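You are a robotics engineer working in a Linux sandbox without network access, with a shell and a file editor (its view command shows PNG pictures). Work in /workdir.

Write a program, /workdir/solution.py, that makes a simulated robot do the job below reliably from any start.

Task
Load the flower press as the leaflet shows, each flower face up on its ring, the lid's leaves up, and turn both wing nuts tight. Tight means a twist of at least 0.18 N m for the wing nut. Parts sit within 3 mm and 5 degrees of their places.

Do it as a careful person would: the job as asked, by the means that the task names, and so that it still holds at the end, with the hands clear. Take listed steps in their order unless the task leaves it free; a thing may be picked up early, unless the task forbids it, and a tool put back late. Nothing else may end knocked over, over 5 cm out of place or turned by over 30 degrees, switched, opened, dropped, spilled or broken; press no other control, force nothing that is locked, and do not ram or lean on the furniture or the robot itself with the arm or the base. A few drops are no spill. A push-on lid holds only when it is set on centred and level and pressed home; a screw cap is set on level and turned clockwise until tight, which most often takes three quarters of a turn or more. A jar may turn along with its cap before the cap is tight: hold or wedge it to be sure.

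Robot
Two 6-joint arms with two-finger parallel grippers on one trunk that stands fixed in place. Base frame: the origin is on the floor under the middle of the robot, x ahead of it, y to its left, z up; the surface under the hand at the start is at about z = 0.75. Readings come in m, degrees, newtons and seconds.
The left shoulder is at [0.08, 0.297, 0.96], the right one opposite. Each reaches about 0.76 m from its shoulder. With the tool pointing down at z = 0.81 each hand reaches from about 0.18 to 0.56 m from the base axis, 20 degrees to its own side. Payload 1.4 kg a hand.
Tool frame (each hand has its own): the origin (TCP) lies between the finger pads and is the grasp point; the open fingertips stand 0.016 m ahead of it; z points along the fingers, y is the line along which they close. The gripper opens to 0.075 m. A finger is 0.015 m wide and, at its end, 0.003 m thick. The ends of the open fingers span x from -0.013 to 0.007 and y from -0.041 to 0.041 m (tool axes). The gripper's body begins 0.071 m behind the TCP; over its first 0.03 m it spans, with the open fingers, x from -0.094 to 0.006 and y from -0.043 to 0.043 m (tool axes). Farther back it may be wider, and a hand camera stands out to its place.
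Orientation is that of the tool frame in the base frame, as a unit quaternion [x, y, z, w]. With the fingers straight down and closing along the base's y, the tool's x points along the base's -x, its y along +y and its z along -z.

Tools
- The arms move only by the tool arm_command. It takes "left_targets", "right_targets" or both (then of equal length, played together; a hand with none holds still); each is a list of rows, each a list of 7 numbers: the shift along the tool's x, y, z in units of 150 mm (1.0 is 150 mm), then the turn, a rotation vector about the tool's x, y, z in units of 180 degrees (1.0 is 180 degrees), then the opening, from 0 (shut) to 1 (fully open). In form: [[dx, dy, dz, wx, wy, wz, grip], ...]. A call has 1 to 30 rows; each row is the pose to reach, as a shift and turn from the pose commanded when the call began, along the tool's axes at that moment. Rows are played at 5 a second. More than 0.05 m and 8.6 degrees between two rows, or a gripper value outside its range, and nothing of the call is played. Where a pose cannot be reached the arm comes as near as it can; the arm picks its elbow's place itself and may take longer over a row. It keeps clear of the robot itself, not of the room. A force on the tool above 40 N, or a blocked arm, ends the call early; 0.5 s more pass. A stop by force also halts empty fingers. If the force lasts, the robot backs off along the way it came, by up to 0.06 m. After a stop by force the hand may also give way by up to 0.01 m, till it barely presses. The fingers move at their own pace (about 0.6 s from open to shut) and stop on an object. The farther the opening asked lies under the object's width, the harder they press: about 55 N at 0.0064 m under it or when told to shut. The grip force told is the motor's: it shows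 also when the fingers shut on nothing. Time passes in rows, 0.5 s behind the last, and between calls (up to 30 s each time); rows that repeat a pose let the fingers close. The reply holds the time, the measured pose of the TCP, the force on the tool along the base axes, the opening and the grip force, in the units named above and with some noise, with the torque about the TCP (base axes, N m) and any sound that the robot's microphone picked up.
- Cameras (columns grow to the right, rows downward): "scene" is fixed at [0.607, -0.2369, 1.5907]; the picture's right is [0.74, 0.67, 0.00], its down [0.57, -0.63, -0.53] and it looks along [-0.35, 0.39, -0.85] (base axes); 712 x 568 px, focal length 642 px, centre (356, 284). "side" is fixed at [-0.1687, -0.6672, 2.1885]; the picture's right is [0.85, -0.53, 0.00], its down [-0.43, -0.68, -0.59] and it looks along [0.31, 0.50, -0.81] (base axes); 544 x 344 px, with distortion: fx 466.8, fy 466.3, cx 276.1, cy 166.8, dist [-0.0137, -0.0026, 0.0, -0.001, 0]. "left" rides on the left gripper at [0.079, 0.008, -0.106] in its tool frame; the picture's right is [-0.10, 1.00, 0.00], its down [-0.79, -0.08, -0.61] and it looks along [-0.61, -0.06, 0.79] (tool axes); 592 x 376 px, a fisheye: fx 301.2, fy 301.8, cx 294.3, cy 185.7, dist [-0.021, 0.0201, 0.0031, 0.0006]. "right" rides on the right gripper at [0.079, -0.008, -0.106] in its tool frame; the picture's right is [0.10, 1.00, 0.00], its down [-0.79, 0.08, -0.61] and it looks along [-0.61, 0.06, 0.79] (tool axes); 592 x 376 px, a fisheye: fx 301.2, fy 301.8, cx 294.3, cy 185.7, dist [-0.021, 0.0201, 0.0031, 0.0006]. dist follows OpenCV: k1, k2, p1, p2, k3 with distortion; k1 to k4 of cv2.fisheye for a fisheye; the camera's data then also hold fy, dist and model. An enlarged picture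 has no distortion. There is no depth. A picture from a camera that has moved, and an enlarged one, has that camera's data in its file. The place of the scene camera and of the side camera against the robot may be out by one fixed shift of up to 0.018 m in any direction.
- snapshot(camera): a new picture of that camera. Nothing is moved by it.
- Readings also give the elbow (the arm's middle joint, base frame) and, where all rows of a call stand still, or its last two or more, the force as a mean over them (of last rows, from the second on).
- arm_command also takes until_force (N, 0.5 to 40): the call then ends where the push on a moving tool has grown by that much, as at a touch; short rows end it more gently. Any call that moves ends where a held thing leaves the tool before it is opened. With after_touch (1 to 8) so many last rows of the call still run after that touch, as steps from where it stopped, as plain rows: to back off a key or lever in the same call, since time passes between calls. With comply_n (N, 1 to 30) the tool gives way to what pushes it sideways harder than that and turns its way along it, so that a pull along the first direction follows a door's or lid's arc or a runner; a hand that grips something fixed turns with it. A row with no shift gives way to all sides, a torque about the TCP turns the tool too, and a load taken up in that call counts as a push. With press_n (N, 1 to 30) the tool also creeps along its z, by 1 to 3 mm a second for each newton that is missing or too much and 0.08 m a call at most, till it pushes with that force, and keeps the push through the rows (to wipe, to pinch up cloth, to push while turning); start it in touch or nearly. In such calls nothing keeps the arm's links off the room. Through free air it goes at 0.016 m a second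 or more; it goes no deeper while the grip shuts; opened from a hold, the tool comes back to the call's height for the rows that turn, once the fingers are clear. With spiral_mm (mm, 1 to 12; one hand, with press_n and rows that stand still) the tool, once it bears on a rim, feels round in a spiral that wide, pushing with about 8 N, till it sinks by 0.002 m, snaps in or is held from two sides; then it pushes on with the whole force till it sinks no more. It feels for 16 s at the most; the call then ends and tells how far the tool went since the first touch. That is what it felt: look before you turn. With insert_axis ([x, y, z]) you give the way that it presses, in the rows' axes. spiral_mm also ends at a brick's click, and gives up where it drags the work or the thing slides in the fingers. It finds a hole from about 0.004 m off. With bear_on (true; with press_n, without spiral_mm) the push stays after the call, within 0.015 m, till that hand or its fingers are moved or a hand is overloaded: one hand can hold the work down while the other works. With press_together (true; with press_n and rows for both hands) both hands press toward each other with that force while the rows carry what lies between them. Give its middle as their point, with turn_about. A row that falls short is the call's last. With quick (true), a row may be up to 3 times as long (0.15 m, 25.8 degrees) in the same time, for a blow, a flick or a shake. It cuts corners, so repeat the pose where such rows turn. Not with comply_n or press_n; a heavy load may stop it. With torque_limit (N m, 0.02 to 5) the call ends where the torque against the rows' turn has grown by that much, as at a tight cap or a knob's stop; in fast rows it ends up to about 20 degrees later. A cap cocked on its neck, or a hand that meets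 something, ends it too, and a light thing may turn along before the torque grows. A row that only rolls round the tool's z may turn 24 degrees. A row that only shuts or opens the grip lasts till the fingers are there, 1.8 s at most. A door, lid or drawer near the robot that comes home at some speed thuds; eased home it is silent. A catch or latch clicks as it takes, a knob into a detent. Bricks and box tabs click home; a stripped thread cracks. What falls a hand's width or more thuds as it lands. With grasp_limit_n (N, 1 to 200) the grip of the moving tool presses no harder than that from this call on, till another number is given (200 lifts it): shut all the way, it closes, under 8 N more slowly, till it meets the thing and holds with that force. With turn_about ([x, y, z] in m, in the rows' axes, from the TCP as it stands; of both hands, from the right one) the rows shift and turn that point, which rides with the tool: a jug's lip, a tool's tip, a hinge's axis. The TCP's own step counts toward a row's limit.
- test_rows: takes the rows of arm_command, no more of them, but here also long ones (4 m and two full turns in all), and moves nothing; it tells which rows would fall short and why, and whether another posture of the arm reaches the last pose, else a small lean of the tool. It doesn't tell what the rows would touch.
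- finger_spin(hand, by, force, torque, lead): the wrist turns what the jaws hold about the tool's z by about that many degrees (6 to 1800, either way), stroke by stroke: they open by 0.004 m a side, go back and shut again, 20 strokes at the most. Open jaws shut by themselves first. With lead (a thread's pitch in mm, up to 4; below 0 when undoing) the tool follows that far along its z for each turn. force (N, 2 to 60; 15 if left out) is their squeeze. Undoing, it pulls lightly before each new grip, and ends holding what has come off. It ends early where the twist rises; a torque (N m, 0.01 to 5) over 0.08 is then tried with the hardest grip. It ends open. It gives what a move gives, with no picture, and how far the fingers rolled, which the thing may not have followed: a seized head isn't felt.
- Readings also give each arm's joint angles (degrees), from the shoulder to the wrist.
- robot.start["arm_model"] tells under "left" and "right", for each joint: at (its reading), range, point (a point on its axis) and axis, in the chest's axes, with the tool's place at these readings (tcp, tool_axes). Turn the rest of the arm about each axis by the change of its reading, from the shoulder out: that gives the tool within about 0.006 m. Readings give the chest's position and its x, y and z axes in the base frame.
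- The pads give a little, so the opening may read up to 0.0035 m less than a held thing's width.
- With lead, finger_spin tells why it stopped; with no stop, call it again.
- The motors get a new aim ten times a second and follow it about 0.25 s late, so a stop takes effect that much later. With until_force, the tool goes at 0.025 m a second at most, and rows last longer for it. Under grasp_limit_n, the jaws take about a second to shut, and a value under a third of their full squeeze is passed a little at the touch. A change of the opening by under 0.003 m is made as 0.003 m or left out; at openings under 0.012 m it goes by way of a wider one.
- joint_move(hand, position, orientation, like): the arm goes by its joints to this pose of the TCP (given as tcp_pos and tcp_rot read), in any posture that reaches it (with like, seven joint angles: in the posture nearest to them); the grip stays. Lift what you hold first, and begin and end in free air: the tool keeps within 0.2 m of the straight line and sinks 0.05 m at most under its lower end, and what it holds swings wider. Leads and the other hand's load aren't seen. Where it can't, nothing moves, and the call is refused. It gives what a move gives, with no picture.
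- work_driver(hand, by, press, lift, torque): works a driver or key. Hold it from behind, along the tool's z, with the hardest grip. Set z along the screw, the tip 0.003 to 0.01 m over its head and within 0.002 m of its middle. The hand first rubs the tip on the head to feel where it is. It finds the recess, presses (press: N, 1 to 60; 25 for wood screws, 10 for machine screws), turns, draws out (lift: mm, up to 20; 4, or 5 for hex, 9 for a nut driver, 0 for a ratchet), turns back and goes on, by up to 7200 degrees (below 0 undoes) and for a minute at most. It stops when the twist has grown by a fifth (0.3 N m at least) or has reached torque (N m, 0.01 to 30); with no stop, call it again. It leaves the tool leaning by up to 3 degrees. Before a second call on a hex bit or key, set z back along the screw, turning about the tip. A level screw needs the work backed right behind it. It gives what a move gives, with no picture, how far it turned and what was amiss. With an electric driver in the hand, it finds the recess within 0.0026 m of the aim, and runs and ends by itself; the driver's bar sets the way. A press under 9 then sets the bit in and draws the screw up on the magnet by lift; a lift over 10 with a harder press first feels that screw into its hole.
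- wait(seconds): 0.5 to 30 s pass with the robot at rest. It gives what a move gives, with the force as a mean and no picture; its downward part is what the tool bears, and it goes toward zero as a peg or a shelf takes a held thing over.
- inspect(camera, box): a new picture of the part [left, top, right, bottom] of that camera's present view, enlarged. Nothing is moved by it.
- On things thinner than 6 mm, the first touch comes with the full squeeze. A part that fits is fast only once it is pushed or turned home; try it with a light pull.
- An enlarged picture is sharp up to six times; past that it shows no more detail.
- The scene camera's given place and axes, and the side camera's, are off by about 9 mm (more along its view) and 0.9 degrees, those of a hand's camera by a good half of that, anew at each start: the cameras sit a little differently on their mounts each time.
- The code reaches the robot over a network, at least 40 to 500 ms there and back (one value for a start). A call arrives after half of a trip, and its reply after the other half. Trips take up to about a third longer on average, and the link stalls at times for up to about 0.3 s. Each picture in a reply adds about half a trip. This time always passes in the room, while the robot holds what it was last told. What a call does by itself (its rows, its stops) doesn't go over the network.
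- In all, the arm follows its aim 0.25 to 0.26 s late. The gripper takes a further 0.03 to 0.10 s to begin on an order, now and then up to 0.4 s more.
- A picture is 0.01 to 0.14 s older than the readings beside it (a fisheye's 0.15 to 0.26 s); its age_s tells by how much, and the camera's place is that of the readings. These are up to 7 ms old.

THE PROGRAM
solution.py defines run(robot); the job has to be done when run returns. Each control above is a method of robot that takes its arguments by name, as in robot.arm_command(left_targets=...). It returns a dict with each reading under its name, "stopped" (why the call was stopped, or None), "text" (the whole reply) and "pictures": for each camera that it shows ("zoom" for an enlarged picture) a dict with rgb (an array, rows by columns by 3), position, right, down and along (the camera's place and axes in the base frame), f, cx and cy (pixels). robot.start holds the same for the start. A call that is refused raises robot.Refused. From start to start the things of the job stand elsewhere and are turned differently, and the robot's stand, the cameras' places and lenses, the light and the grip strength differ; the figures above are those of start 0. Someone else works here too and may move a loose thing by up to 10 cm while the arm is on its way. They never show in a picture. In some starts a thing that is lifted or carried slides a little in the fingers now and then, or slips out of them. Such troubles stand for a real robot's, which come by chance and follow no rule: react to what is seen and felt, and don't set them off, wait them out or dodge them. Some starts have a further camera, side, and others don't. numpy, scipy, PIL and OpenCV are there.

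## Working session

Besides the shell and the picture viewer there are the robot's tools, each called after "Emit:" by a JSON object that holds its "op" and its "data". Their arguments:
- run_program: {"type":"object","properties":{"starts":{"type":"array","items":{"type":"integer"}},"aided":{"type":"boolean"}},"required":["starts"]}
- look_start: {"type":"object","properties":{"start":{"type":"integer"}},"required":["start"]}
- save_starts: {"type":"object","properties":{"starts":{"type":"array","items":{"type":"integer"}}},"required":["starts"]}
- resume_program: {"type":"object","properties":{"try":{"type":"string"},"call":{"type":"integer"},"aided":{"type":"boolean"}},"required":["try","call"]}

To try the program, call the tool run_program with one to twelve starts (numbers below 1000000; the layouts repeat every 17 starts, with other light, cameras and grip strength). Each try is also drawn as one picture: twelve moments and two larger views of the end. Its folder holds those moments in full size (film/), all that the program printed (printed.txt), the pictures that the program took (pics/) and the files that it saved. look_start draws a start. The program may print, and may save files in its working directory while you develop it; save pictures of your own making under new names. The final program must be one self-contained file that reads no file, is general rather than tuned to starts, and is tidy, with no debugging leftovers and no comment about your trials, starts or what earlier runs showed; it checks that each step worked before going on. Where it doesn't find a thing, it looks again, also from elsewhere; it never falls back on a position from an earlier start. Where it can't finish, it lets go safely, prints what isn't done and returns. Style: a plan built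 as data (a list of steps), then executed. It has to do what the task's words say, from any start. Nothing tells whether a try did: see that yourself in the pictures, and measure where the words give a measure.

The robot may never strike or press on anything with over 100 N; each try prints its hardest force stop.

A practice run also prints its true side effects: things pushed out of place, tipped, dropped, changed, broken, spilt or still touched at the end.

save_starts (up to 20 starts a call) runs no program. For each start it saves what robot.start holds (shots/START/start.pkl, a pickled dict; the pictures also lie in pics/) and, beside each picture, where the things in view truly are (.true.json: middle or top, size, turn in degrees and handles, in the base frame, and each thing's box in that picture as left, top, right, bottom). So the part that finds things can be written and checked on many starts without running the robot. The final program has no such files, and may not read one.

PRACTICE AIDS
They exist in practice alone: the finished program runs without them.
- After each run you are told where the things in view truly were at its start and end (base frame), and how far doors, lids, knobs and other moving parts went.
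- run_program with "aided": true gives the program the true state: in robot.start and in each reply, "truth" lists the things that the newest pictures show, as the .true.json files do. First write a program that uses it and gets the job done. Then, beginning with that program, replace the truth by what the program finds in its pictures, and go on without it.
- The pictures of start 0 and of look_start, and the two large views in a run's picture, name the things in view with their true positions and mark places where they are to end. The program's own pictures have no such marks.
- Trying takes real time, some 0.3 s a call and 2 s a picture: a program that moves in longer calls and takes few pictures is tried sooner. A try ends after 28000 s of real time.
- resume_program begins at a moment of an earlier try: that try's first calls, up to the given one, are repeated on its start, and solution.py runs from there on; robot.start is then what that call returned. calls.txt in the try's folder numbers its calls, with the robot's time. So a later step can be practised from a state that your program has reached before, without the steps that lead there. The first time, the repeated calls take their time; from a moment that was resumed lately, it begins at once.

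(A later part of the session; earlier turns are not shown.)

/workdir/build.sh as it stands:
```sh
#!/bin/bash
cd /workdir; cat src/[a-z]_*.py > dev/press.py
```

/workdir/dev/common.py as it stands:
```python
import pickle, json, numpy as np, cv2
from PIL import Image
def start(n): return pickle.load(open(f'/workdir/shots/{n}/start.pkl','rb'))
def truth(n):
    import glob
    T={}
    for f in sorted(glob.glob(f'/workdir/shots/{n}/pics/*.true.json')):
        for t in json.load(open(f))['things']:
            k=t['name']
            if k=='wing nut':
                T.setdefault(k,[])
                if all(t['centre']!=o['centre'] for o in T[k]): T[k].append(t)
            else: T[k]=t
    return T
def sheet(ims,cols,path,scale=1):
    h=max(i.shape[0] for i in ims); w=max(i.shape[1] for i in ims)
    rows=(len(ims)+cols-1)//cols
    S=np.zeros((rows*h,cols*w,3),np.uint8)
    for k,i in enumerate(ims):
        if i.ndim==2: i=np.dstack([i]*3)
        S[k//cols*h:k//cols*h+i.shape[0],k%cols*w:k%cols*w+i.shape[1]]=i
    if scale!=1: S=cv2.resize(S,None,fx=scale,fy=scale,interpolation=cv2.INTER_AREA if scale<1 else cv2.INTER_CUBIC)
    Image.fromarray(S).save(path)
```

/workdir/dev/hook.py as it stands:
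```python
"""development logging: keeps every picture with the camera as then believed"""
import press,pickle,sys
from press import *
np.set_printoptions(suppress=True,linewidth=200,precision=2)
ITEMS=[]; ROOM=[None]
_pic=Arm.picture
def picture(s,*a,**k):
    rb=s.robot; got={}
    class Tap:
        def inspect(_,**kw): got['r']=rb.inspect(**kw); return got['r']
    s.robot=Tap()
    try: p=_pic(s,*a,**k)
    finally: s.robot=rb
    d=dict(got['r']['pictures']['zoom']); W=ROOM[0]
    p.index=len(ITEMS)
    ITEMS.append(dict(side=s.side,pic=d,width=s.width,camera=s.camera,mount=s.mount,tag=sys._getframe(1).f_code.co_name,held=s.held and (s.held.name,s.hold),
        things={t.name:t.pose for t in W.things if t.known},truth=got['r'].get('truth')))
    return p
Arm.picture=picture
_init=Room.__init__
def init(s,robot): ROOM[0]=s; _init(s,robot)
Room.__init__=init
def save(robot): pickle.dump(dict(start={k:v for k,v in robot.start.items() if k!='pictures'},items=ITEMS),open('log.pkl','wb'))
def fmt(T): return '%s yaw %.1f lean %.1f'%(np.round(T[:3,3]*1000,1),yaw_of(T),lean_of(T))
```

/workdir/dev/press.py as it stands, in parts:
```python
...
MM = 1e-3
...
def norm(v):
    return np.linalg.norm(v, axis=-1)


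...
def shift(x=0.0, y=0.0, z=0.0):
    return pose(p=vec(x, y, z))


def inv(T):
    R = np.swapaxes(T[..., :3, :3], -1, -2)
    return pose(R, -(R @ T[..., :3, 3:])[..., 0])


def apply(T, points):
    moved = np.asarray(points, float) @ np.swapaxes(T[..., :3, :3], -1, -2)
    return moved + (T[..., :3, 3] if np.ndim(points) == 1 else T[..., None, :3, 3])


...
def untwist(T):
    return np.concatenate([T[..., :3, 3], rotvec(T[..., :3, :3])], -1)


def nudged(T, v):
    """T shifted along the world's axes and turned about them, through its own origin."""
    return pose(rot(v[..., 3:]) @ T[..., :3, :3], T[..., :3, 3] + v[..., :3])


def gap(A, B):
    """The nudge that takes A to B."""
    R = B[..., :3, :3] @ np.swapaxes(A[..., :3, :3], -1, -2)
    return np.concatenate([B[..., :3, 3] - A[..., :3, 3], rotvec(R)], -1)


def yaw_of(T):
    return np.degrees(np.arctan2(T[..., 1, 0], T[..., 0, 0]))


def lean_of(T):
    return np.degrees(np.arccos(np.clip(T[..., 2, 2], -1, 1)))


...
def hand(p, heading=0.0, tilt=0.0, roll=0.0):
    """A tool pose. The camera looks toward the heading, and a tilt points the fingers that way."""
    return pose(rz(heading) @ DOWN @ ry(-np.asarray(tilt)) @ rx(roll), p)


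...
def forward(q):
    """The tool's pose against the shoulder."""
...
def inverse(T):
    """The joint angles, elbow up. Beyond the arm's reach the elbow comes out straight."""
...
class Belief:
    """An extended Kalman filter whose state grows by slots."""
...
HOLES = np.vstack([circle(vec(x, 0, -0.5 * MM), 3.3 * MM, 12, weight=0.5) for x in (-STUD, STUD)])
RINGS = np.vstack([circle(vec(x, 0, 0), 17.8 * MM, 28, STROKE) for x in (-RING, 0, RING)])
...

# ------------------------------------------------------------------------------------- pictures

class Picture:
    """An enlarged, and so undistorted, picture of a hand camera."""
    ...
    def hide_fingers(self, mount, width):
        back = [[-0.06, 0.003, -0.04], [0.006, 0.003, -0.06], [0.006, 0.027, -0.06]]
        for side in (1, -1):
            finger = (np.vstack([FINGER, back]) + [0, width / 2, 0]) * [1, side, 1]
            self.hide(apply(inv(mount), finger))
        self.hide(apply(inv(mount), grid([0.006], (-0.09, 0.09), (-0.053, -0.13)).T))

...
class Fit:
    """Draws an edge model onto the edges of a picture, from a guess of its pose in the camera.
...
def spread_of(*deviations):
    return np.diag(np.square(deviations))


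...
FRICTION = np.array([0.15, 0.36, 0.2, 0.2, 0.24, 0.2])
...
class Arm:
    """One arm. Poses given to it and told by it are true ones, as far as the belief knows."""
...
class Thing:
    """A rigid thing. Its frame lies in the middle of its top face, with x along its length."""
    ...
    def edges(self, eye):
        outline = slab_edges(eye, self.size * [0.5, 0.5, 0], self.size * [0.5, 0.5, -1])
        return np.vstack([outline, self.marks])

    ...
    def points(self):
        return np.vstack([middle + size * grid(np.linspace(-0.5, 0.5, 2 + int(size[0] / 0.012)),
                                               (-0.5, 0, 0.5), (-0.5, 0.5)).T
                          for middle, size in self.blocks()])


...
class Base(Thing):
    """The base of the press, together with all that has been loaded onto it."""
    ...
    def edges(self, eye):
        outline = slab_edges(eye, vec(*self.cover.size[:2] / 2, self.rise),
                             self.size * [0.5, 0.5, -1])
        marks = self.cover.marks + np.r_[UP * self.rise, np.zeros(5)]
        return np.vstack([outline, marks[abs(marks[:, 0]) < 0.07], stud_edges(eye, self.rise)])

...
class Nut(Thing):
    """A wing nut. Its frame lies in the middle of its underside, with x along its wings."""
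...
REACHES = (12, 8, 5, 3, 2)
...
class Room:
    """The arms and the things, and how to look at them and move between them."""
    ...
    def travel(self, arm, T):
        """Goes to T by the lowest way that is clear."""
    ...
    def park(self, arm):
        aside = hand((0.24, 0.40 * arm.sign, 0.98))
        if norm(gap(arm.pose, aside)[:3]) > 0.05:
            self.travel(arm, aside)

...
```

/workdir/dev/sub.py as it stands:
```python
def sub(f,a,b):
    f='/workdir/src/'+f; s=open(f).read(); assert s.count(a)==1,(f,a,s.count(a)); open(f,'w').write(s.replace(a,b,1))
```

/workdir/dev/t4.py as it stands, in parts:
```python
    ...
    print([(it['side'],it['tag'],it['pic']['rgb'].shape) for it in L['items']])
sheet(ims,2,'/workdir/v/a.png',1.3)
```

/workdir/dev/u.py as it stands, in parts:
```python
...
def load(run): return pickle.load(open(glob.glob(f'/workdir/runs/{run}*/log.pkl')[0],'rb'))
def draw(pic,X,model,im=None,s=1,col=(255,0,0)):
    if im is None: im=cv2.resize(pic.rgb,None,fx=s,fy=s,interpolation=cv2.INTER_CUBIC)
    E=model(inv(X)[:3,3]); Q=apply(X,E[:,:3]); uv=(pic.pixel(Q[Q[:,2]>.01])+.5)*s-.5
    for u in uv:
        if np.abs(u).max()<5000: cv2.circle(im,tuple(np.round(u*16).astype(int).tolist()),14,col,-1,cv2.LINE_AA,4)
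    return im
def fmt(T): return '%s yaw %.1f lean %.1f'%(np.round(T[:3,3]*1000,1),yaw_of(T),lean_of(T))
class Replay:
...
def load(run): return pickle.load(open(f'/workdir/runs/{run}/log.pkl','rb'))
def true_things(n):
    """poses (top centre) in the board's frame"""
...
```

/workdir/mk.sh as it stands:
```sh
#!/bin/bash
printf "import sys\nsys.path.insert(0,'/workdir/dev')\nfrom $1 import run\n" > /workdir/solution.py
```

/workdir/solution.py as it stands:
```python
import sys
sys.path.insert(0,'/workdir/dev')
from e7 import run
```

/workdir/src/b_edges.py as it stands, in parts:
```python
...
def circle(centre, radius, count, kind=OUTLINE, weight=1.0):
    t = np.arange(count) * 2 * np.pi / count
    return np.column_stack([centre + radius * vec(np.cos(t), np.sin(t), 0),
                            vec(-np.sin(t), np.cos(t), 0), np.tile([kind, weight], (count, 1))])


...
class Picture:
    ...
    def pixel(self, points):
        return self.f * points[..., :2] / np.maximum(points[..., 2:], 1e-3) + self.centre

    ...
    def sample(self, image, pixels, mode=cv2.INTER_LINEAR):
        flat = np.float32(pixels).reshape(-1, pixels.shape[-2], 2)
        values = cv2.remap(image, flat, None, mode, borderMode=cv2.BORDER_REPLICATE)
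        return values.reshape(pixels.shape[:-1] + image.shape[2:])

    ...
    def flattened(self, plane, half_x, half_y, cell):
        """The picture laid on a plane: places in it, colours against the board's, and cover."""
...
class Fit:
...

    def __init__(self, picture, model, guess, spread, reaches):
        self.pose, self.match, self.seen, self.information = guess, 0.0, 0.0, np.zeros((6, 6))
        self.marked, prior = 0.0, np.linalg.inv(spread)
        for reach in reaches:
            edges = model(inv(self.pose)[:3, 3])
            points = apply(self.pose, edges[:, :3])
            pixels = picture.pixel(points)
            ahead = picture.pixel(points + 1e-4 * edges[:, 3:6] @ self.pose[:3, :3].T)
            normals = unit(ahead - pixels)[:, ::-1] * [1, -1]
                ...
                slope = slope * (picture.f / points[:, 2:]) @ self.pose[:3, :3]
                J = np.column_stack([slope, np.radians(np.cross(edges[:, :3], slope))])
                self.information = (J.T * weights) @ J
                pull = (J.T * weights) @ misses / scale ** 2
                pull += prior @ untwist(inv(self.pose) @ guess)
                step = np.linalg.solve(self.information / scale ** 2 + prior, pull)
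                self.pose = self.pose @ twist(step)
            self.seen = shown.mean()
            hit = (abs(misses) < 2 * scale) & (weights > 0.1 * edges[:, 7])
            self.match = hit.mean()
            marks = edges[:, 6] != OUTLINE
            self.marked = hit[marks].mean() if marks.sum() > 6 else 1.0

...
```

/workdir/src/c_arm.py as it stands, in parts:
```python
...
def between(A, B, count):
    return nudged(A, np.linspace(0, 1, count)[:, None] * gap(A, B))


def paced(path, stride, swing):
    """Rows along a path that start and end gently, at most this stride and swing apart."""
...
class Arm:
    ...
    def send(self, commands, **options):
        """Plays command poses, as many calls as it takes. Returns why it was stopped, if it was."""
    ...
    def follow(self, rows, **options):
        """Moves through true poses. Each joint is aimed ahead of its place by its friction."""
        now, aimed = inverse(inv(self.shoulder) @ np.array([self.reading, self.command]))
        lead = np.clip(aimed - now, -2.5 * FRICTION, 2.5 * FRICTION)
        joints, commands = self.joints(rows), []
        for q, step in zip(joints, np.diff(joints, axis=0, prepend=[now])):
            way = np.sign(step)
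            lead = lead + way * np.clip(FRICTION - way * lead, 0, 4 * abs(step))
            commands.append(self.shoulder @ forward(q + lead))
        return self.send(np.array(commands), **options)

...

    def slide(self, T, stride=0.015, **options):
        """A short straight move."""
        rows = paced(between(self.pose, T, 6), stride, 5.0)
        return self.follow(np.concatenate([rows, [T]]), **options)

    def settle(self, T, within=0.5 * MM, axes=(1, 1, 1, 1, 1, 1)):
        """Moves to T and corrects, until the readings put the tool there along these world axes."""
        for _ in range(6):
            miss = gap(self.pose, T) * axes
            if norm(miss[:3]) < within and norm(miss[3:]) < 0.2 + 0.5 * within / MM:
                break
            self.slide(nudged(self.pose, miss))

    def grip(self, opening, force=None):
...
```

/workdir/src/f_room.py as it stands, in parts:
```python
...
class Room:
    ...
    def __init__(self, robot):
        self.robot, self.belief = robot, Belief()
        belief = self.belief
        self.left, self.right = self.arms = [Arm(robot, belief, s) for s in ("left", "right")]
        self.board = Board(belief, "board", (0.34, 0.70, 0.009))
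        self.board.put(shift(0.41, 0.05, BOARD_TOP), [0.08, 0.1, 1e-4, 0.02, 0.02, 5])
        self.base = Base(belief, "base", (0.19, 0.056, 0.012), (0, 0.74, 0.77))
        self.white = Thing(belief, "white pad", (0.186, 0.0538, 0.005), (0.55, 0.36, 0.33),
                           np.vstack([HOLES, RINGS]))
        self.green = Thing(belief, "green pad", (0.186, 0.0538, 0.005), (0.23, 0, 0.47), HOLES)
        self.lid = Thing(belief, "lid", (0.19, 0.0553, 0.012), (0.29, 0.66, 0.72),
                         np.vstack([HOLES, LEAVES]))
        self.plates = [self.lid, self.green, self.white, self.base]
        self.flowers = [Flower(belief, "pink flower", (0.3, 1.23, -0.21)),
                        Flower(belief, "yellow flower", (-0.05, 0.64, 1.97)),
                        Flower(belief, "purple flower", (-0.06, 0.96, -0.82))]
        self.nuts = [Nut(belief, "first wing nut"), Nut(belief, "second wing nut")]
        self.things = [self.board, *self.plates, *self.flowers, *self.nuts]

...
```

Emit:
{"op": "run_program", "data": {"starts": [4,6], "aided": true}}

```text
start 4: the program crashed; ended at 173 s after 107 calls; force stops 0; side effects: press daisy is still touched; picture: runs/014_start4/film.png
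truly, at the start (base frame, m): press base middle [0.401, -0.023, 0.784], turned 37.0 degrees; white blotting pad middle [0.373, 0.29, 0.777], turned -89.0 degrees; green blotting pad middle [0.468, 0.292, 0.777], turned -89.0 degrees; press lid middle [0.562, 0.293, 0.781], turned -89.0 degrees; pink cosmos middle [0.566, -0.212, 0.781], turned -89.0 degrees; yellow daisy middle [0.416, -0.214, 0.781], turned -89.0 degrees; purple aster middle [0.491, -0.213, 0.781], turned -89.0 degrees; wing nut middle [0.333, -0.172, 0.764], turned -73.0 degrees; wing nut middle [0.542, -0.128, 0.764], turned -152.0 degrees; blue project board middle [0.466, 0.057, 0.754], turned -89.0 degrees; slatted rest middle [0.467, 0.292, 0.767], turned -89.0 degrees; drying stand middle [0.491, -0.213, 0.769], turned -89.0 degrees
truly, at the end (base frame, m): press base middle [0.339, -0.004, 0.784], turned 90.0 degrees; white blotting pad middle [0.34, -0.004, 0.777], turned 90.0 degrees; green blotting pad middle [0.468, 0.292, 0.777], turned -89.0 degrees; press lid middle [0.562, 0.293, 0.781], turned -89.0 degrees; pink cosmos middle [0.339, -0.048, 0.782], turned -89.0 degrees; yellow daisy middle [0.338, -0.007, 0.817], turned -89.0 degrees; purple aster middle [0.491, -0.213, 0.781], turned -89.0 degrees; wing nut middle [0.333, -0.172, 0.764], turned -73.0 degrees; wing nut middle [0.542, -0.128, 0.764], turned -152.0 degrees; blue project board middle [0.466, 0.057, 0.754], turned -89.0 degrees; drying stand middle [0.491, -0.213, 0.769], turned -89.0 degrees; slatted rest middle [0.467, 0.292, 0.767], turned -89.0 degrees; statice sprig middle [0.591, 0.499, 0.793], turned 180.0 degrees; small cotton boll middle [0.587, 0.509, 0.788], turned 180.0 degrees; flower press leaflet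 middle [0.757, -0.06, 0.883], turned -90.0 degrees; seed head middle [0.606, 0.496, 0.794], turned 180.0 degrees
-0.1 -0.7  0.5]
width 0.0532 hold [ 0.    0.   -0.    0.34 -0.01  0.04]
hold [ 0.    0.   -0.   -0.17  0.   -0.01]
   settle (0.002,) [[-1.1, -1.2, 0.5]] [-0.15 -0.14  0.24] F [-1.6  0.6 -0.3]
   settle (0.0004, (1, 1, 0.3, 1, 1, 1)) [[-0.2, 0.6, -5.2], [-0.7, -0.8, -3.3], [0.5, -0.2, -0.2], [-1.2, 0.3, -0.4], [-0.7, 0.6, -0.5], [0.4, 0.3, -0.1]] [-0.07 -0.06 -0.08] F [ 0.3 -1.3  0. ]
in [ 0.08 -1.31  1.31 -0.15 -0.14  0.08] [-0.6 -1.1  0.3]
hold [ 0.    0.   -0.   -0.28 -0.13  0.03]
down [-0.43  0.13 -2.49 -0.18 -0.04  0.11] [0.3 0.4 2. ]
white pad on base [-0.4 -0.6  6.7] yaw 0.0 lean 0.3 [] [([0.338, -0.004, 0.784], 90.0, 0)]
base [339.9  -4.3 775.1] yaw 90.1 lean 0.1
t 112.3
pink flower grip 0.058193247013798785 30.0 0.0
   settle (0.002,) [[-0.5, -0.9, 1.0]] [ 0.21  0.23 -0.18] F [-0.3 -0.6  0.8]
   settle (0.001,) [[3.6, 1.4, 5.9], [-1.1, -0.1, -2.6], [0.1, -0.1, -1.4], [0.4, -0.0, -0.8]] [0.1  0.04 0.23] F [-0.8 -0.9  0. ]
width 0.0295 hold [ 0.   -0.   -0.    0.21 -0.23 -0.22]
hold [ 0.   -0.   -0.    0.21 -0.23 -0.22]
   settle (0.0005,) [[0.4, 1.0, 1.6], [0.6, -0.2, -0.1], [-0.7, 0.9, -0.1], [-0.5, 0.7, -0.6], [1.4, -0.3, -0.7], [0.0, 0.2, 1.7]] [ 0.11 -0.49 -0.03] F [-1.6 -0.6 -0.3]
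   settle (0.0005,) [[-0.1, -0.9, -1.5], [-0.9, -0.0, -1.5], [0.3, -1.2, -1.5], [-0.4, -0.2, -1.7], [-0.5, 0.1, -1.6], [0.1, -0.9, -1.2]] [-0.13  0.04 -0.03] F [-1.3  0.1  2.4]
pink flower [-45.   -0.7   9. ] yaw -0.1 lean 0.0 [] [([0.339, -0.004, 0.784], 90.0, 0)]
t 154.1
yellow flower grip 0.0 -150.0 0.0
   settle (0.002,) [[1.4, -0.0, 2.3], [1.0, -0.2, 0.5]] [-0.   -0.27  0.13] F [-0.6  0.6  0.5]
   settle (0.001,) [[0.1, 0.9, 0.1]] [0.06 0.07 0.13] F [-0.1  0.   1.4]
width 0.0295 hold [ 0.   -0.   -0.   -0.47  0.13  0.23]
Traceback (most recent call last):
  File "/workdir/dev/e7.py", line 84, in run
    for f,x in zip(W.flowers,(-RING,0,RING)): flower(W,f,x); print('t',robot.clock)
                                              ~~~~~~^^^^^^^
  File "/workdir/dev/e7.py", line 74, in flower
    W.confirm(arm,base); W.check_hold(arm); print('hold',untwist(arm.hold@grips[i]))
    ~~~~~~~~~^^^^^^^^^^
  File "/workdir/dev/press.py", line 1073, in confirm
    raise Setback(f"the {thing.name} is not where it was")
press.Setback: the base is not where it was

start 6: the program crashed; ended at 154 s after 97 calls; force stops 0; side effects: none; picture: runs/014_start6/film.png
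truly, at the start (base frame, m): press base middle [0.417, -0.038, 0.784], turned 87.0 degrees; white blotting pad middle [0.277, 0.18, 0.777], turned -90.0 degrees; green blotting pad middle [0.372, 0.18, 0.777], turned -90.0 degrees; press lid middle [0.467, 0.181, 0.781], turned -90.0 degrees; pink cosmos middle [0.465, -0.324, 0.781], turned -90.0 degrees; yellow daisy middle [0.315, -0.325, 0.781], turned -90.0 degrees; purple aster middle [0.39, -0.324, 0.781], turned -90.0 degrees; wing nut middle [0.268, -0.124, 0.764], turned -51.0 degrees; wing nut middle [0.515, -0.121, 0.764], turned 127.0 degrees; drying stand middle [0.39, -0.324, 0.769], turned -90.0 degrees; blue project board middle [0.369, -0.055, 0.754], turned -90.0 degrees; slatted rest middle [0.372, 0.18, 0.767], turned -90.0 degrees; flower press leaflet middle [0.659, -0.108, 0.883], turned -90.0 degrees
truly, at the end (base frame, m): press base middle [0.329, -0.056, 0.784], turned 90.0 degrees; white blotting pad middle [0.328, -0.056, 0.777], turned -90.0 degrees; green blotting pad middle [0.372, 0.18, 0.777], turned -90.0 degrees; press lid middle [0.467, 0.181, 0.781], turned -90.0 degrees; pink cosmos middle [0.329, -0.097, 0.782], turned -90.0 degrees; yellow daisy middle [0.325, -0.262, 0.761], turned -95.0 degrees; purple aster middle [0.39, -0.324, 0.781], turned -90.0 degrees; wing nut middle [0.268, -0.124, 0.764], turned -51.0 degrees; wing nut middle [0.515, -0.121, 0.764], turned 127.0 degrees; blue project board middle [0.369, -0.055, 0.754], turned -90.0 degrees; drying stand middle [0.39, -0.324, 0.769], turned -90.0 degrees; statice sprig middle [0.491, 0.399, 0.793], turned 180.0 degrees; small cotton boll middle [0.487, 0.409, 0.788], turned 180.0 degrees; flower press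 leaflet middle [0.659, -0.108, 0.883], turned -90.0 degrees; bunny tail middle [0.504, 0.423, 0.799], turned 180.0 degrees; cotton boll middle [0.498, 0.437, 0.791], turned 180.0 degrees
1.1], [-0.5, -0.0, 0.9], [0.7, 0.6, 0.6], [-0.5, -0.2, 1.1]] [ 0.   -0.01 -0.08] F [ 0.6 -1.  -0.5]
in [ 0.84 -1.59  0.29 -0.17  0.3   0.32] [ 0.4 -0.6  0. ]
hold [ 0.   -0.   -0.   -0.68 -0.37  0.18]
down [-0.   -1.61 -3.05 -0.33 -0.13 -0.03] [-0.2  0.7  2.7]
white pad on base [ 1.1 -0.   7.1] yaw -0.3 lean 0.4 [] [([0.329, -0.056, 0.784], 90.0, 0)]
base [341.9 -55.8 775.2] yaw 89.6 lean 0.0
t 97.7
pink flower grip 0.0 -150.0 0.0
   settle (0.002,) [[0.4, -0.2, 0.3]] [ 0.23  0.05 -0.06] F [-0.1  0.1 -0.7]
   settle (0.001,) [[1.4, -0.4, 1.3], [0.0, -0.1, 1.3], [-1.7, 0.8, -1.7], [0.5, -0.6, -0.4]] [-0.02  0.06 -0.06] F [0.4 0.5 0. ]
width 0.0292 hold [-0.    0.   -0.    0.01 -0.09 -0.09]
hold [-0.    0.   -0.    0.01 -0.09 -0.09]
   settle (0.0005,) [[0.8, -0.0, 0.5], [0.2, 0.5, 1.3], [0.2, -0.1, 0.7], [-0.8, -0.3, -0.5], [0.2, 0.1, -0.5], [-0.2, 0.1, -0.5]] [-0.19  0.03 -0.16] F [-0.7  0.5  0.2]
   settle (0.0005,) [[0.0, -0.9, -2.5], [-0.5, -1.7, -1.0], [0.1, -2.2, -0.9], [-0.5, -0.7, -0.4], [-0.1, -1.1, -0.5], [-0.3, -1.0, -0.4]] [-0.35 -0.02 -0.01] F [0.5 0.7 3.9]
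pink flower [-42.6  -0.3   9. ] yaw 0.4 lean 0.0 [] [([0.329, -0.056, 0.784], 90.0, 0)]
t 140.3
yellow flower grip 0.0 -150.0 0.0
   settle (0.002,) [[-0.6, 0.8, -0.3]] [-0.16 -0.08  0.21] F [-0.2 -0.4  0.9]
   settle (0.001,) [[0.0, 0.1, 0.4]] [ 0.09 -0.08  0.11] F [0.5 0.4 0.1]
width 0.0292 hold [ 0.   -0.   -0.   -0.22  0.1   0.04]
   STOP stopped in row 7 (right hand): the held thing left the tool; the commanded pose is now the measured one
Traceback (most recent call last):
  File "/workdir/dev/e7.py", line 84, in run
    for f,x in zip(W.flowers,(-RING,0,RING)): flower(W,f,x); print('t',robot.clock)
                                              ~~~~~~^^^^^^^
  File "/workdir/dev/e7.py", line 73, in flower
    W.travel(arm,seat(.035)@inv(arm.hold))
    ~~~~~~~~^^^^^^^^^^^^^^^^^^^^^^^^^^^^^^
  File "/workdir/dev/press.py", line 867, in travel
    return arm.sweep(path)
           ~~~~~~~~~^^^^^^
  File "/workdir/dev/press.py", line 570, in sweep
    raise Setback(f"the {self.side} arm was stopped on its way: {stopped}")
press.Setback: the right arm was stopped on its way: stopped in row 7 (right hand): the held thing left the tool; the commanded pose is now the measured one
```

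```bash
cd /workdir/dev && cat > e8.py <<'E'
from hook import *
import pickle,press
def follow(self, rows, gain, scale):
    F=FRICTION*scale
    now, aimed = inverse(inv(self.shoulder) @ np.array([self.reading, self.command]))
    lead = np.clip(aimed - now, -2.5 * FRICTION, 2.5 * FRICTION)
    joints, commands = self.joints(rows), []
    for q, step in zip(joints, np.diff(joints, axis=0, prepend=[now])):
        way = np.sign(step)
        lead = lead + way * np.clip(F - way * lead, 0, gain * abs(step))
        commands.append(self.shoulder @ forward(q + lead))
    return self.send(np.array(commands))
def run(robot):
    W=Room(robot); rng=np.random.default_rng(1); out={}
    a=W.left; W.park(W.right)
    for c in (hand((.34,.0,.88),-90),hand((.5,.25,.88),0,20)):
        W.travel(a,c)
        for i in range(4):
            for pol in ((4,1,4),(2,1,4),(1,1,3),(2,.7,2)):
                gain,scale,n=pol
                T0=nudged(c,rng.uniform(-1,1,6)*np.repeat([.015,2],3)); a.slide(T0); T=shift(z=-.012)@T0; m=[]
                follow(a,paced(between(a.pose,T,3),.003,2),4,1); m.append(gap(a.pose,T))
                for k in range(3):
                    follow(a,between(a.pose,nudged(a.pose,m[-1]*[1,1,1,0,0,0]),n+1)[1:],gain,scale); m.append(gap(a.pose,T))
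                out.setdefault(pol,[]).append(m)
    for pol,m in out.items():
        m=np.array(m); print(pol,'rms mm',np.sqrt((m[...,:3]**2).sum(-1).mean(0))*1000,'max',norm(m[...,:3]).max(0)*1000,'deg',np.sqrt((m[...,3:]**2).sum(-1).mean(0)))
    print(np.array([m[0] for v in out.values() for m in v]).mean(0)*1000)
E
cd .. && ./mk.sh e8
```

```text
(no output)
```

Emit:
{"op": "run_program", "data": {"starts": [4,6]}}

```text
start 4: the program ran to its end; ended at 270 s after 163 calls; force stops 0; side effects: none; picture: runs/015_start4/film.png
truly, at the start (base frame, m): press base middle [0.401, -0.023, 0.784], turned 37.0 degrees; white blotting pad middle [0.373, 0.29, 0.777], turned -89.0 degrees; green blotting pad middle [0.468, 0.292, 0.777], turned -89.0 degrees; press lid middle [0.562, 0.293, 0.781], turned -89.0 degrees; pink cosmos middle [0.566, -0.212, 0.781], turned -89.0 degrees; yellow daisy middle [0.416, -0.214, 0.781], turned -89.0 degrees; purple aster middle [0.491, -0.213, 0.781], turned -89.0 degrees; wing nut middle [0.333, -0.172, 0.764], turned -73.0 degrees; wing nut middle [0.542, -0.128, 0.764], turned -152.0 degrees; blue project board middle [0.466, 0.057, 0.754], turned -89.0 degrees; slatted rest middle [0.467, 0.292, 0.767], turned -89.0 degrees; drying stand middle [0.491, -0.213, 0.769], turned -89.0 degrees
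truly, at the end (base frame, m): press base middle [0.401, -0.023, 0.784], turned 37.0 degrees; white blotting pad middle [0.373, 0.29, 0.777], turned -89.0 degrees; green blotting pad middle [0.468, 0.292, 0.777], turned -89.0 degrees; press lid middle [0.562, 0.293, 0.781], turned -89.0 degrees; pink cosmos middle [0.566, -0.212, 0.781], turned -89.0 degrees; yellow daisy middle [0.416, -0.214, 0.781], turned -89.0 degrees; purple aster middle [0.491, -0.213, 0.781], turned -89.0 degrees; wing nut middle [0.333, -0.172, 0.764], turned -73.0 degrees; wing nut middle [0.542, -0.128, 0.764], turned -152.0 degrees; slatted rest middle [0.467, 0.292, 0.767], turned -89.0 degrees; blue project board middle [0.466, 0.057, 0.754], turned -89.0 degrees; statice sprig middle [0.591, 0.499, 0.793], turned 180.0 degrees; seed head middle [0.606, 0.496, 0.794], turned 180.0 degrees; small cotton boll middle [0.587, 0.509, 0.788], turned 180.0 degrees; straw flower middle [0.62, 0.504, 0.799], turned 180.0 degrees; bunny tail middle [0.604, 0.523, 0.799], turned 180.0 degrees
(4, 1, 4) rms mm [1.39 1.36 1.28 0.98] max [2.88 2.29 2.04 1.56] deg [0.29 0.25 0.29 0.43]
(2, 1, 4) rms mm [1.8  1.99 0.96 0.75] max [3.09 3.23 1.68 1.53] deg [0.34 0.49 0.56 0.58]
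(1, 1, 3) rms mm [1.44 1.52 1.27 1.42] max [2.06 2.39 2.33 3.03] deg [0.27 0.25 0.38 0.55]
(2, 0.7, 2) rms mm [1.99 1.92 1.97 1.78] max [4.4  3.25 2.88 2.86] deg [0.26 0.47 0.51 0.69]
[  0.27  -0.31   0.37 -40.54 -23.58  41.54]

start 6: the program ran to its end; ended at 273 s after 163 calls; force stops 0; side effects: none; picture: runs/015_start6/film.png
truly, at the start (base frame, m): press base middle [0.417, -0.038, 0.784], turned 87.0 degrees; white blotting pad middle [0.277, 0.18, 0.777], turned -90.0 degrees; green blotting pad middle [0.372, 0.18, 0.777], turned -90.0 degrees; press lid middle [0.467, 0.181, 0.781], turned -90.0 degrees; pink cosmos middle [0.465, -0.324, 0.781], turned -90.0 degrees; yellow daisy middle [0.315, -0.325, 0.781], turned -90.0 degrees; purple aster middle [0.39, -0.324, 0.781], turned -90.0 degrees; wing nut middle [0.268, -0.124, 0.764], turned -51.0 degrees; wing nut middle [0.515, -0.121, 0.764], turned 127.0 degrees; drying stand middle [0.39, -0.324, 0.769], turned -90.0 degrees; blue project board middle [0.369, -0.055, 0.754], turned -90.0 degrees; slatted rest middle [0.372, 0.18, 0.767], turned -90.0 degrees; flower press leaflet middle [0.659, -0.108, 0.883], turned -90.0 degrees
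truly, at the end (base frame, m): press base middle [0.417, -0.038, 0.784], turned 87.0 degrees; white blotting pad middle [0.277, 0.18, 0.777], turned -90.0 degrees; green blotting pad middle [0.372, 0.18, 0.777], turned -90.0 degrees; press lid middle [0.467, 0.181, 0.781], turned -90.0 degrees; pink cosmos middle [0.465, -0.324, 0.781], turned -90.0 degrees; yellow daisy middle [0.315, -0.325, 0.781], turned -90.0 degrees; purple aster middle [0.39, -0.324, 0.781], turned -90.0 degrees; wing nut middle [0.268, -0.124, 0.764], turned -51.0 degrees; wing nut middle [0.515, -0.121, 0.764], turned 127.0 degrees; seed head middle [0.506, 0.396, 0.794], turned 180.0 degrees; straw flower middle [0.52, 0.404, 0.799], turned 180.0 degrees; statice sprig middle [0.491, 0.399, 0.793], turned 180.0 degrees; berry sprig middle [0.528, 0.415, 0.795], turned 180.0 degrees; flat-back gem middle [0.489, 0.383, 0.752], turned 180.0 degrees; small cotton boll middle [0.487, 0.409, 0.788], turned 180.0 degrees; slatted rest middle [0.372, 0.18, 0.767], turned -90.0 degrees
(4, 1, 4) rms mm [1.26 2.34 1.44 0.87] max [1.71 3.64 2.28 1.68] deg [0.27 0.29 0.37 0.48]
(2, 1, 4) rms mm [1.39 1.84 1.3  1.21] max [2.55 3.41 1.74 1.79] deg [0.27 0.3  0.35 0.31]
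(1, 1, 3) rms mm [1.36 1.7  1.84 1.87] max [1.8  2.79 3.07 3.98] deg [0.26 0.27 0.24 0.48]
(2, 0.7, 2) rms mm [1.99 2.25 1.8  1.97] max [3.24 4.24 3.55 3.87] deg [0.29 0.33 0.52 0.53]
[ 0.37  0.09  0.16 19.32 40.9  40.32]
```

```bash
cd /workdir/dev && cat > t6.py <<'E'
from u import *
import sys
L=load(sys.argv[1]); ims=[]
idx=eval(sys.argv[2]) if len(sys.argv)>2 else range(len(L['items']))
for i in idx:
    it=L['items'][i]; im=it['pic']['rgb'].copy(); cv2.putText(im,'%d %s'%(i,it['tag']),(5,30),0,1,(255,0,0),2); ims.append(im)
sheet(ims,int(sys.argv[3]) if len(sys.argv)>3 else 5,'/workdir/v/a.png',float(sys.argv[4]) if len(sys.argv)>4 else .45)
E
python t6.py 014_start4 "range(6,26)"
```

```text
Traceback (most recent call last):
  File "/workdir/dev/t6.py", line 6, in <module>
    it=L['items'][i]; im=it['pic']['rgb'].copy(); cv2.putText(im,'%d %s'%(i,it['tag']),(5,30),0,1,(255,0,0),2); ims.append(im)
       ~~~~~~~~~~^^^
IndexError: list index out of range
```

```bash
cd /workdir/dev && python t6.py 014_start4 "range(6,len(L['items']))" 6 .4
```

```text
(no output)
```

View /workdir/v/a.png

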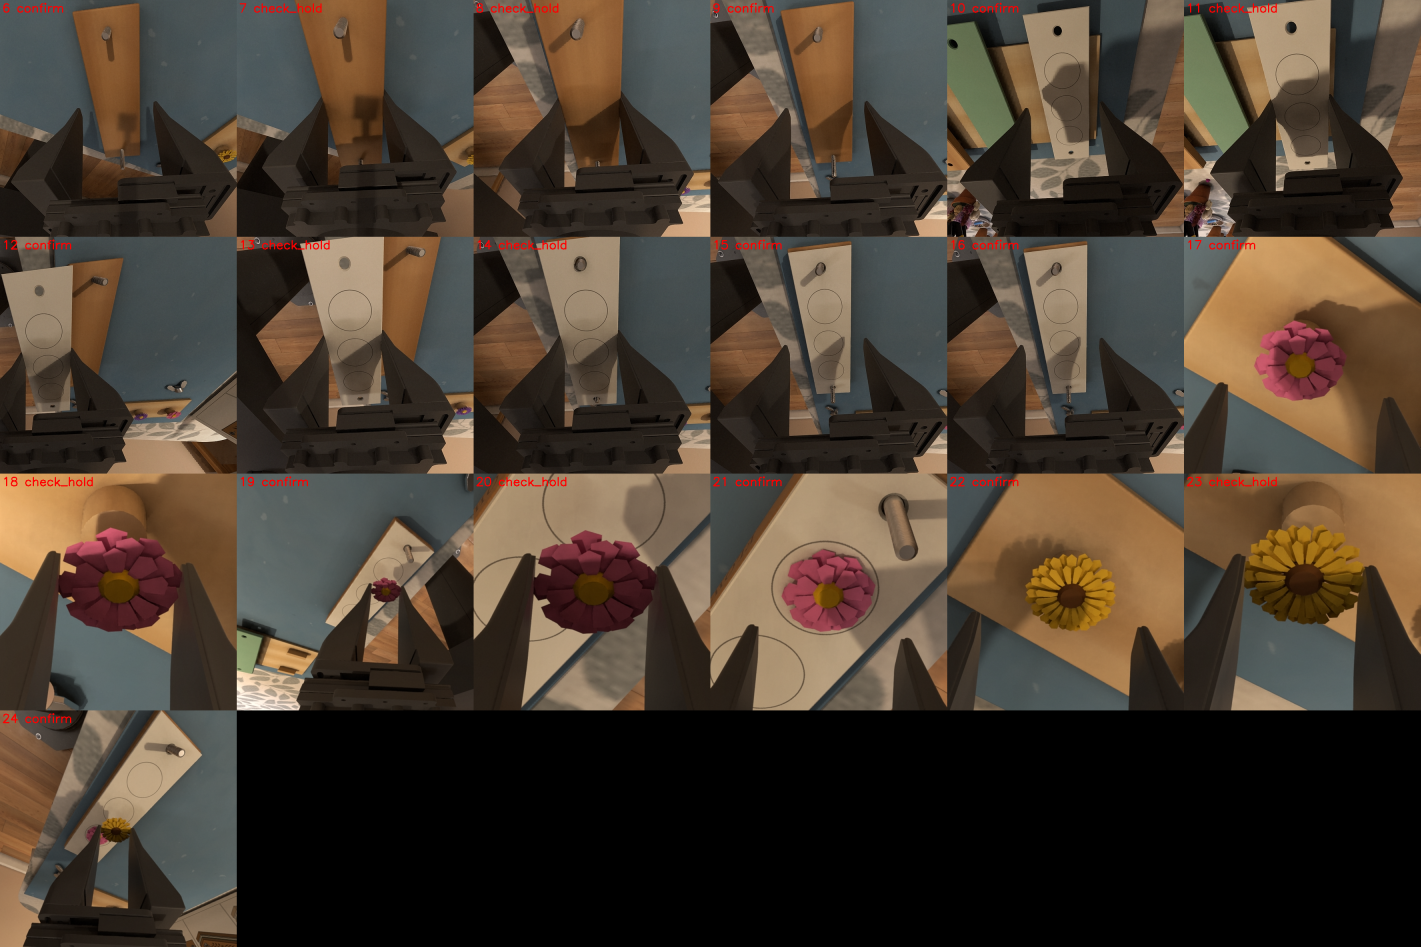

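```bash
cd /workdir/dev && cat > hook.py <<'E'
"""development logging: keeps every picture with the state of the Room at that moment"""
import press,pickle,sys,io,os
from press import *
np.set_printoptions(suppress=True,linewidth=200,precision=2)
ITEMS=[]; ROOM=[None]; K=np.repeat([1000,1],3); TRACE=open('trace.txt','w')
def trace(*a): print(*a,file=TRACE,flush=True)
class Count:
    def __init__(s,r): s.r=r; s.n=0; s.start=r.start; s.Refused=r.Refused; s.clock=0; s.last=None; s.truth=r.start.get('truth')
    def __getattr__(s,k):
        f=getattr(s.r,k)
        def call(**kw):
            s.n+=1; r=f(**kw); s.clock=r.get('clock',s.clock); s.last=r
            if r.get('truth'): s.truth=r['truth']
            if r.get('stopped'): trace('   call',s.n,'STOP',r['stopped'])
            for l in r['text'].split('\n'):
                if 'sound' in l or 'hear' in l: trace('   call',s.n,l)
            return r
        return call
class P(pickle.Pickler):
    def persistent_id(s,o): return 'robot' if isinstance(o,Count) else None
def freeze(W):
    b=io.BytesIO(); P(b).dump(W); return b.getvalue()
def thaw(data,robot):
    u=pickle.Unpickler(io.BytesIO(data)); u.persistent_load=lambda i: robot; return u.load()
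_pic=Arm.picture
def picture(s,*a,**k):
    p=_pic(s,*a,**k); r=s.robot.last; W=ROOM[0]; p.index=len(ITEMS); tag=sys._getframe(1).f_code.co_name
    ITEMS.append(dict(side=s.side,pic=dict(r['pictures']['zoom']),tag=tag,state=freeze(W),truth=r.get('truth'),call=s.robot.n))
    trace('pic',p.index,'call',s.robot.n,'t',s.robot.clock,s.side,tag,sys._getframe(2).f_code.co_name)
    return p
Arm.picture=picture
_fit=Fit.__init__
def fit(s,picture,model,guess,*a,**k):
    _fit(s,picture,model,guess,*a,**k)
    trace('   fit',getattr(getattr(model,'__self__',None),'name','?'),'match %.2f marked %.2f seen %.2f'%(s.match,s.marked,s.seen),untwist(inv(guess)@s.pose)*K)
Fit.__init__=fit
_up=Belief.update
def update(s,*a,**k):
    r=_up(s,*a,**k); trace('   surprise %.1f'%s.surprise,'' if r else 'REJECTED'); return r
Belief.update=update
_init=Room.__init__
def init(s,robot): ROOM[0]=s; _init(s,robot)
Room.__init__=init
_settle=Arm.settle; _slide=Arm.slide
def settle(s,T,*a,**k):
    s.log=[]; r=_settle(s,T,*a,**k)
    trace('   settle',a[:1],[np.round(gap(p,T)[:3]*1000,1).tolist() for p in s.log],gap(s.pose,T)[3:],'F',s.force); s.log=[]; return r
def slide(s,*a,**k):
    r=_slide(s,*a,**k); s.__dict__.setdefault('log',[]).append(s.pose); return r
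Arm.settle=settle; Arm.slide=slide
MARKS={}
def mark(name):
    W=ROOM[0]; MARKS[name]=(W.robot.n,freeze(W)); print('MARK',name,'call',W.robot.n,'t',W.robot.clock); trace('MARK',name,'call',W.robot.n)
def restore(run,name,robot):
    n,data=pickle.load(open(f'/workdir/runs/{run}/marks.pkl','rb'))[name]; robot.n=n; W=ROOM[0]=thaw(data,robot); return W
def save(robot=None):
    pickle.dump(dict(items=ITEMS),open('log.pkl','wb')); pickle.dump(MARKS,open('marks.pkl','wb'))
def fmt(T): return '%s yaw %.1f lean %.1f'%(np.round(T[:3,3]*1000,1),yaw_of(T),lean_of(T))
def tr(name): return [(x['centre'],x['yaw'],x.get('tilt')) for x in (ROOM[0].robot.truth or []) if name in x['name']]
E
cat >> u.py <<'E'
import io
def at(L,i):
    """Room, arm, picture as they were at picture i of a log"""
    it=L['items'][i]; u=pickle.Unpickler(io.BytesIO(it['state'])); u.persistent_load=lambda i: None; W=u.load()
    a=W.left if it['side']=='left' else W.right; p=Picture(it['pic']); p.hide_fingers(a.mount,a.width); return W,a,p
def save(im,s=1): sheet([im],1,'/workdir/v/a.png',s)
E
cat > t7.py <<'E'
from u import *
L=load('014_start4'); ims=[]
for i in (16,19,24):
    it=L['items'][i]; p=Picture(it['pic']); p.hide_fingers(it['mount'],it['width']); b=Belief(); base=Base(b,'base',(0.19, 0.056, 0.012),None); base.cover=Thing(b,'w',(0.186, 0.0538, 0.005),None,np.vstack([HOLES, RINGS])); base.rise=.005
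    g=inv(it['camera'])@it['things']['base']
    f=Fit(p,base.edges,g,spread_of(.002,.002,.002,.5,.5,1),REACHES); print(f.match,f.marked,f.seen,untwist(inv(g)@f.pose)*np.repeat([1000,1],3))
    im=draw(p,g,base.edges,s=2,col=(0,0,255)); ims.append(draw(p,f.pose,base.edges,im,s=2)[:750,100:900])
sheet(ims,3,'/workdir/v/a.png',.7)
E
python t7.py
```

```text
0.9181818181818182 0.8454545454545455 0.9734513274336283 [-0.35 -0.63  1.76  0.26 -0.27 -0.03]
0.8280254777070064 0.7 0.6946902654867256 [-2.08  1.1  -0.43  0.26  0.59 -0.06]
0.5132275132275133 0.5652173913043478 0.8362831858407079 [-0.22 -1.54  0.89  0.29  0.97 -0.2 ]
```

View /workdir/v/a.png

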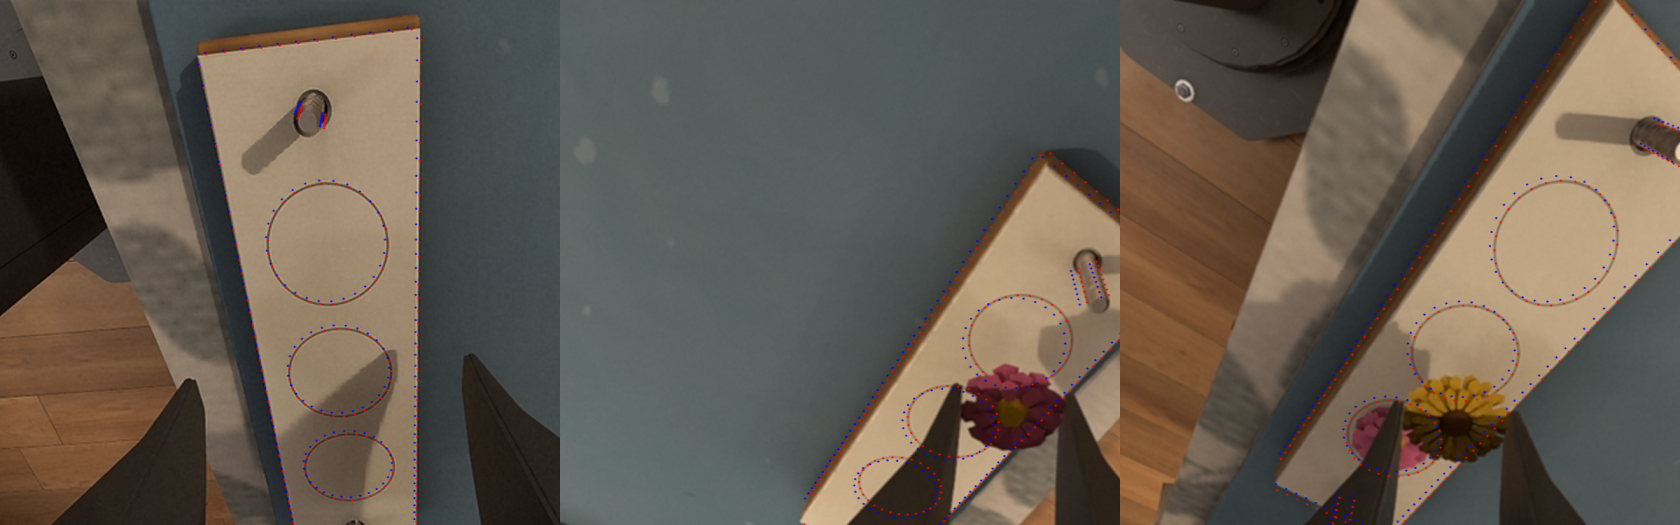

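```bash
cd /workdir/dev && cat > ed.py <<'E'
from sub import sub
sub('f_room.py','Base(belief, "base", (0.19, 0.056, 0.012)','Base(belief, "base", (0.19, 0.0553, 0.012)')
sub('b_edges.py','''            hit = (abs(misses) < 2 * scale) & (weights > 0.1 * edges[:, 7])
''','''            hit = (abs(misses) < 2 * scale + slop * picture.f / points[:, 2]) & (merit[best] > 0.15)
''')
sub('b_edges.py','def __init__(self, picture, model, guess, spread, reaches):','def __init__(self, picture, model, guess, spread, reaches, slop=0.4 * MM):')
sub('c_arm.py','''    def slide(self, T, stride=0.015, **options):
        """A short straight move."""
        rows = paced(between(self.pose, T, 6), stride, 5.0)
        return self.follow(np.concatenate([rows, [T]]), **options)

    def settle(self, T, within=0.5 * MM, axes=(1, 1, 1, 1, 1, 1)):
        """Moves to T and corrects, until the readings put the tool there along these world axes."""
        for _ in range(6):
            miss = gap(self.pose, T) * axes
            if norm(miss[:3]) < within and norm(miss[3:]) < 0.2 + 0.5 * within / MM:
                break
            self.slide(nudged(self.pose, miss))
''','''    def slide(self, T, stride=0.01, **options):
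        """A short straight move."""
        rows = paced(between(self.pose, T, 6), stride, 4.0)
        return self.follow(rows if len(rows) > 4 else between(self.pose, T, 5)[1:], **options)

    def settle(self, T, across=MM, upright=2 * MM):
        """Goes to T, and again while the joints' sticking leaves the tool too far from it."""
        for attempt in range(9):
            miss, bound = gap(self.pose, T), 1 + attempt / 8
            if (norm(miss[:2]) < across * bound and abs(miss[2]) < upright * bound
                    and norm(miss[3:]) < (0.25 + 0.2 * across / MM) * bound):
                break
            self.slide(T, 0.004)
''')
sub('c_arm.py','4 * abs(step)','3 * abs(step)')
E
python ed.py; ../build.sh
cat > t8.py <<'E'
from u import *
import sys
ims=[]
for n in eval(sys.argv[1]):
    L=load('010_start%d'%n); TT=true_things(n); B=L['items'][6]['things']['board']
    for it in L['items'][:6]:
        p=Picture(it['pic']); p.hide_fingers(it['mount'],it['width']); cell=.001
        places,col,cov=p.flattened(inv(it['camera'])@B,.25,.42,cell)
        px=p.pixel(apply(inv(it['camera'])@B,places)); im=p.sample(p.rgb,px)*cov[...,None]
        im=np.ascontiguousarray(im.astype(np.uint8))
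        for k in ('nut0','nut1'):
            q=apply(TT[k],Nut.MIDDLE); cv2.circle(im,(int((q[1]+.42)/cell),int((q[0]+.25)/cell)),30,(255,0,0),1)
        ims.append(im[::-1,::-1])
sheet(ims,3,'/workdir/v/a.png',.6)
E
python t8.py "(24,30)"
```

```text
(no output)
```

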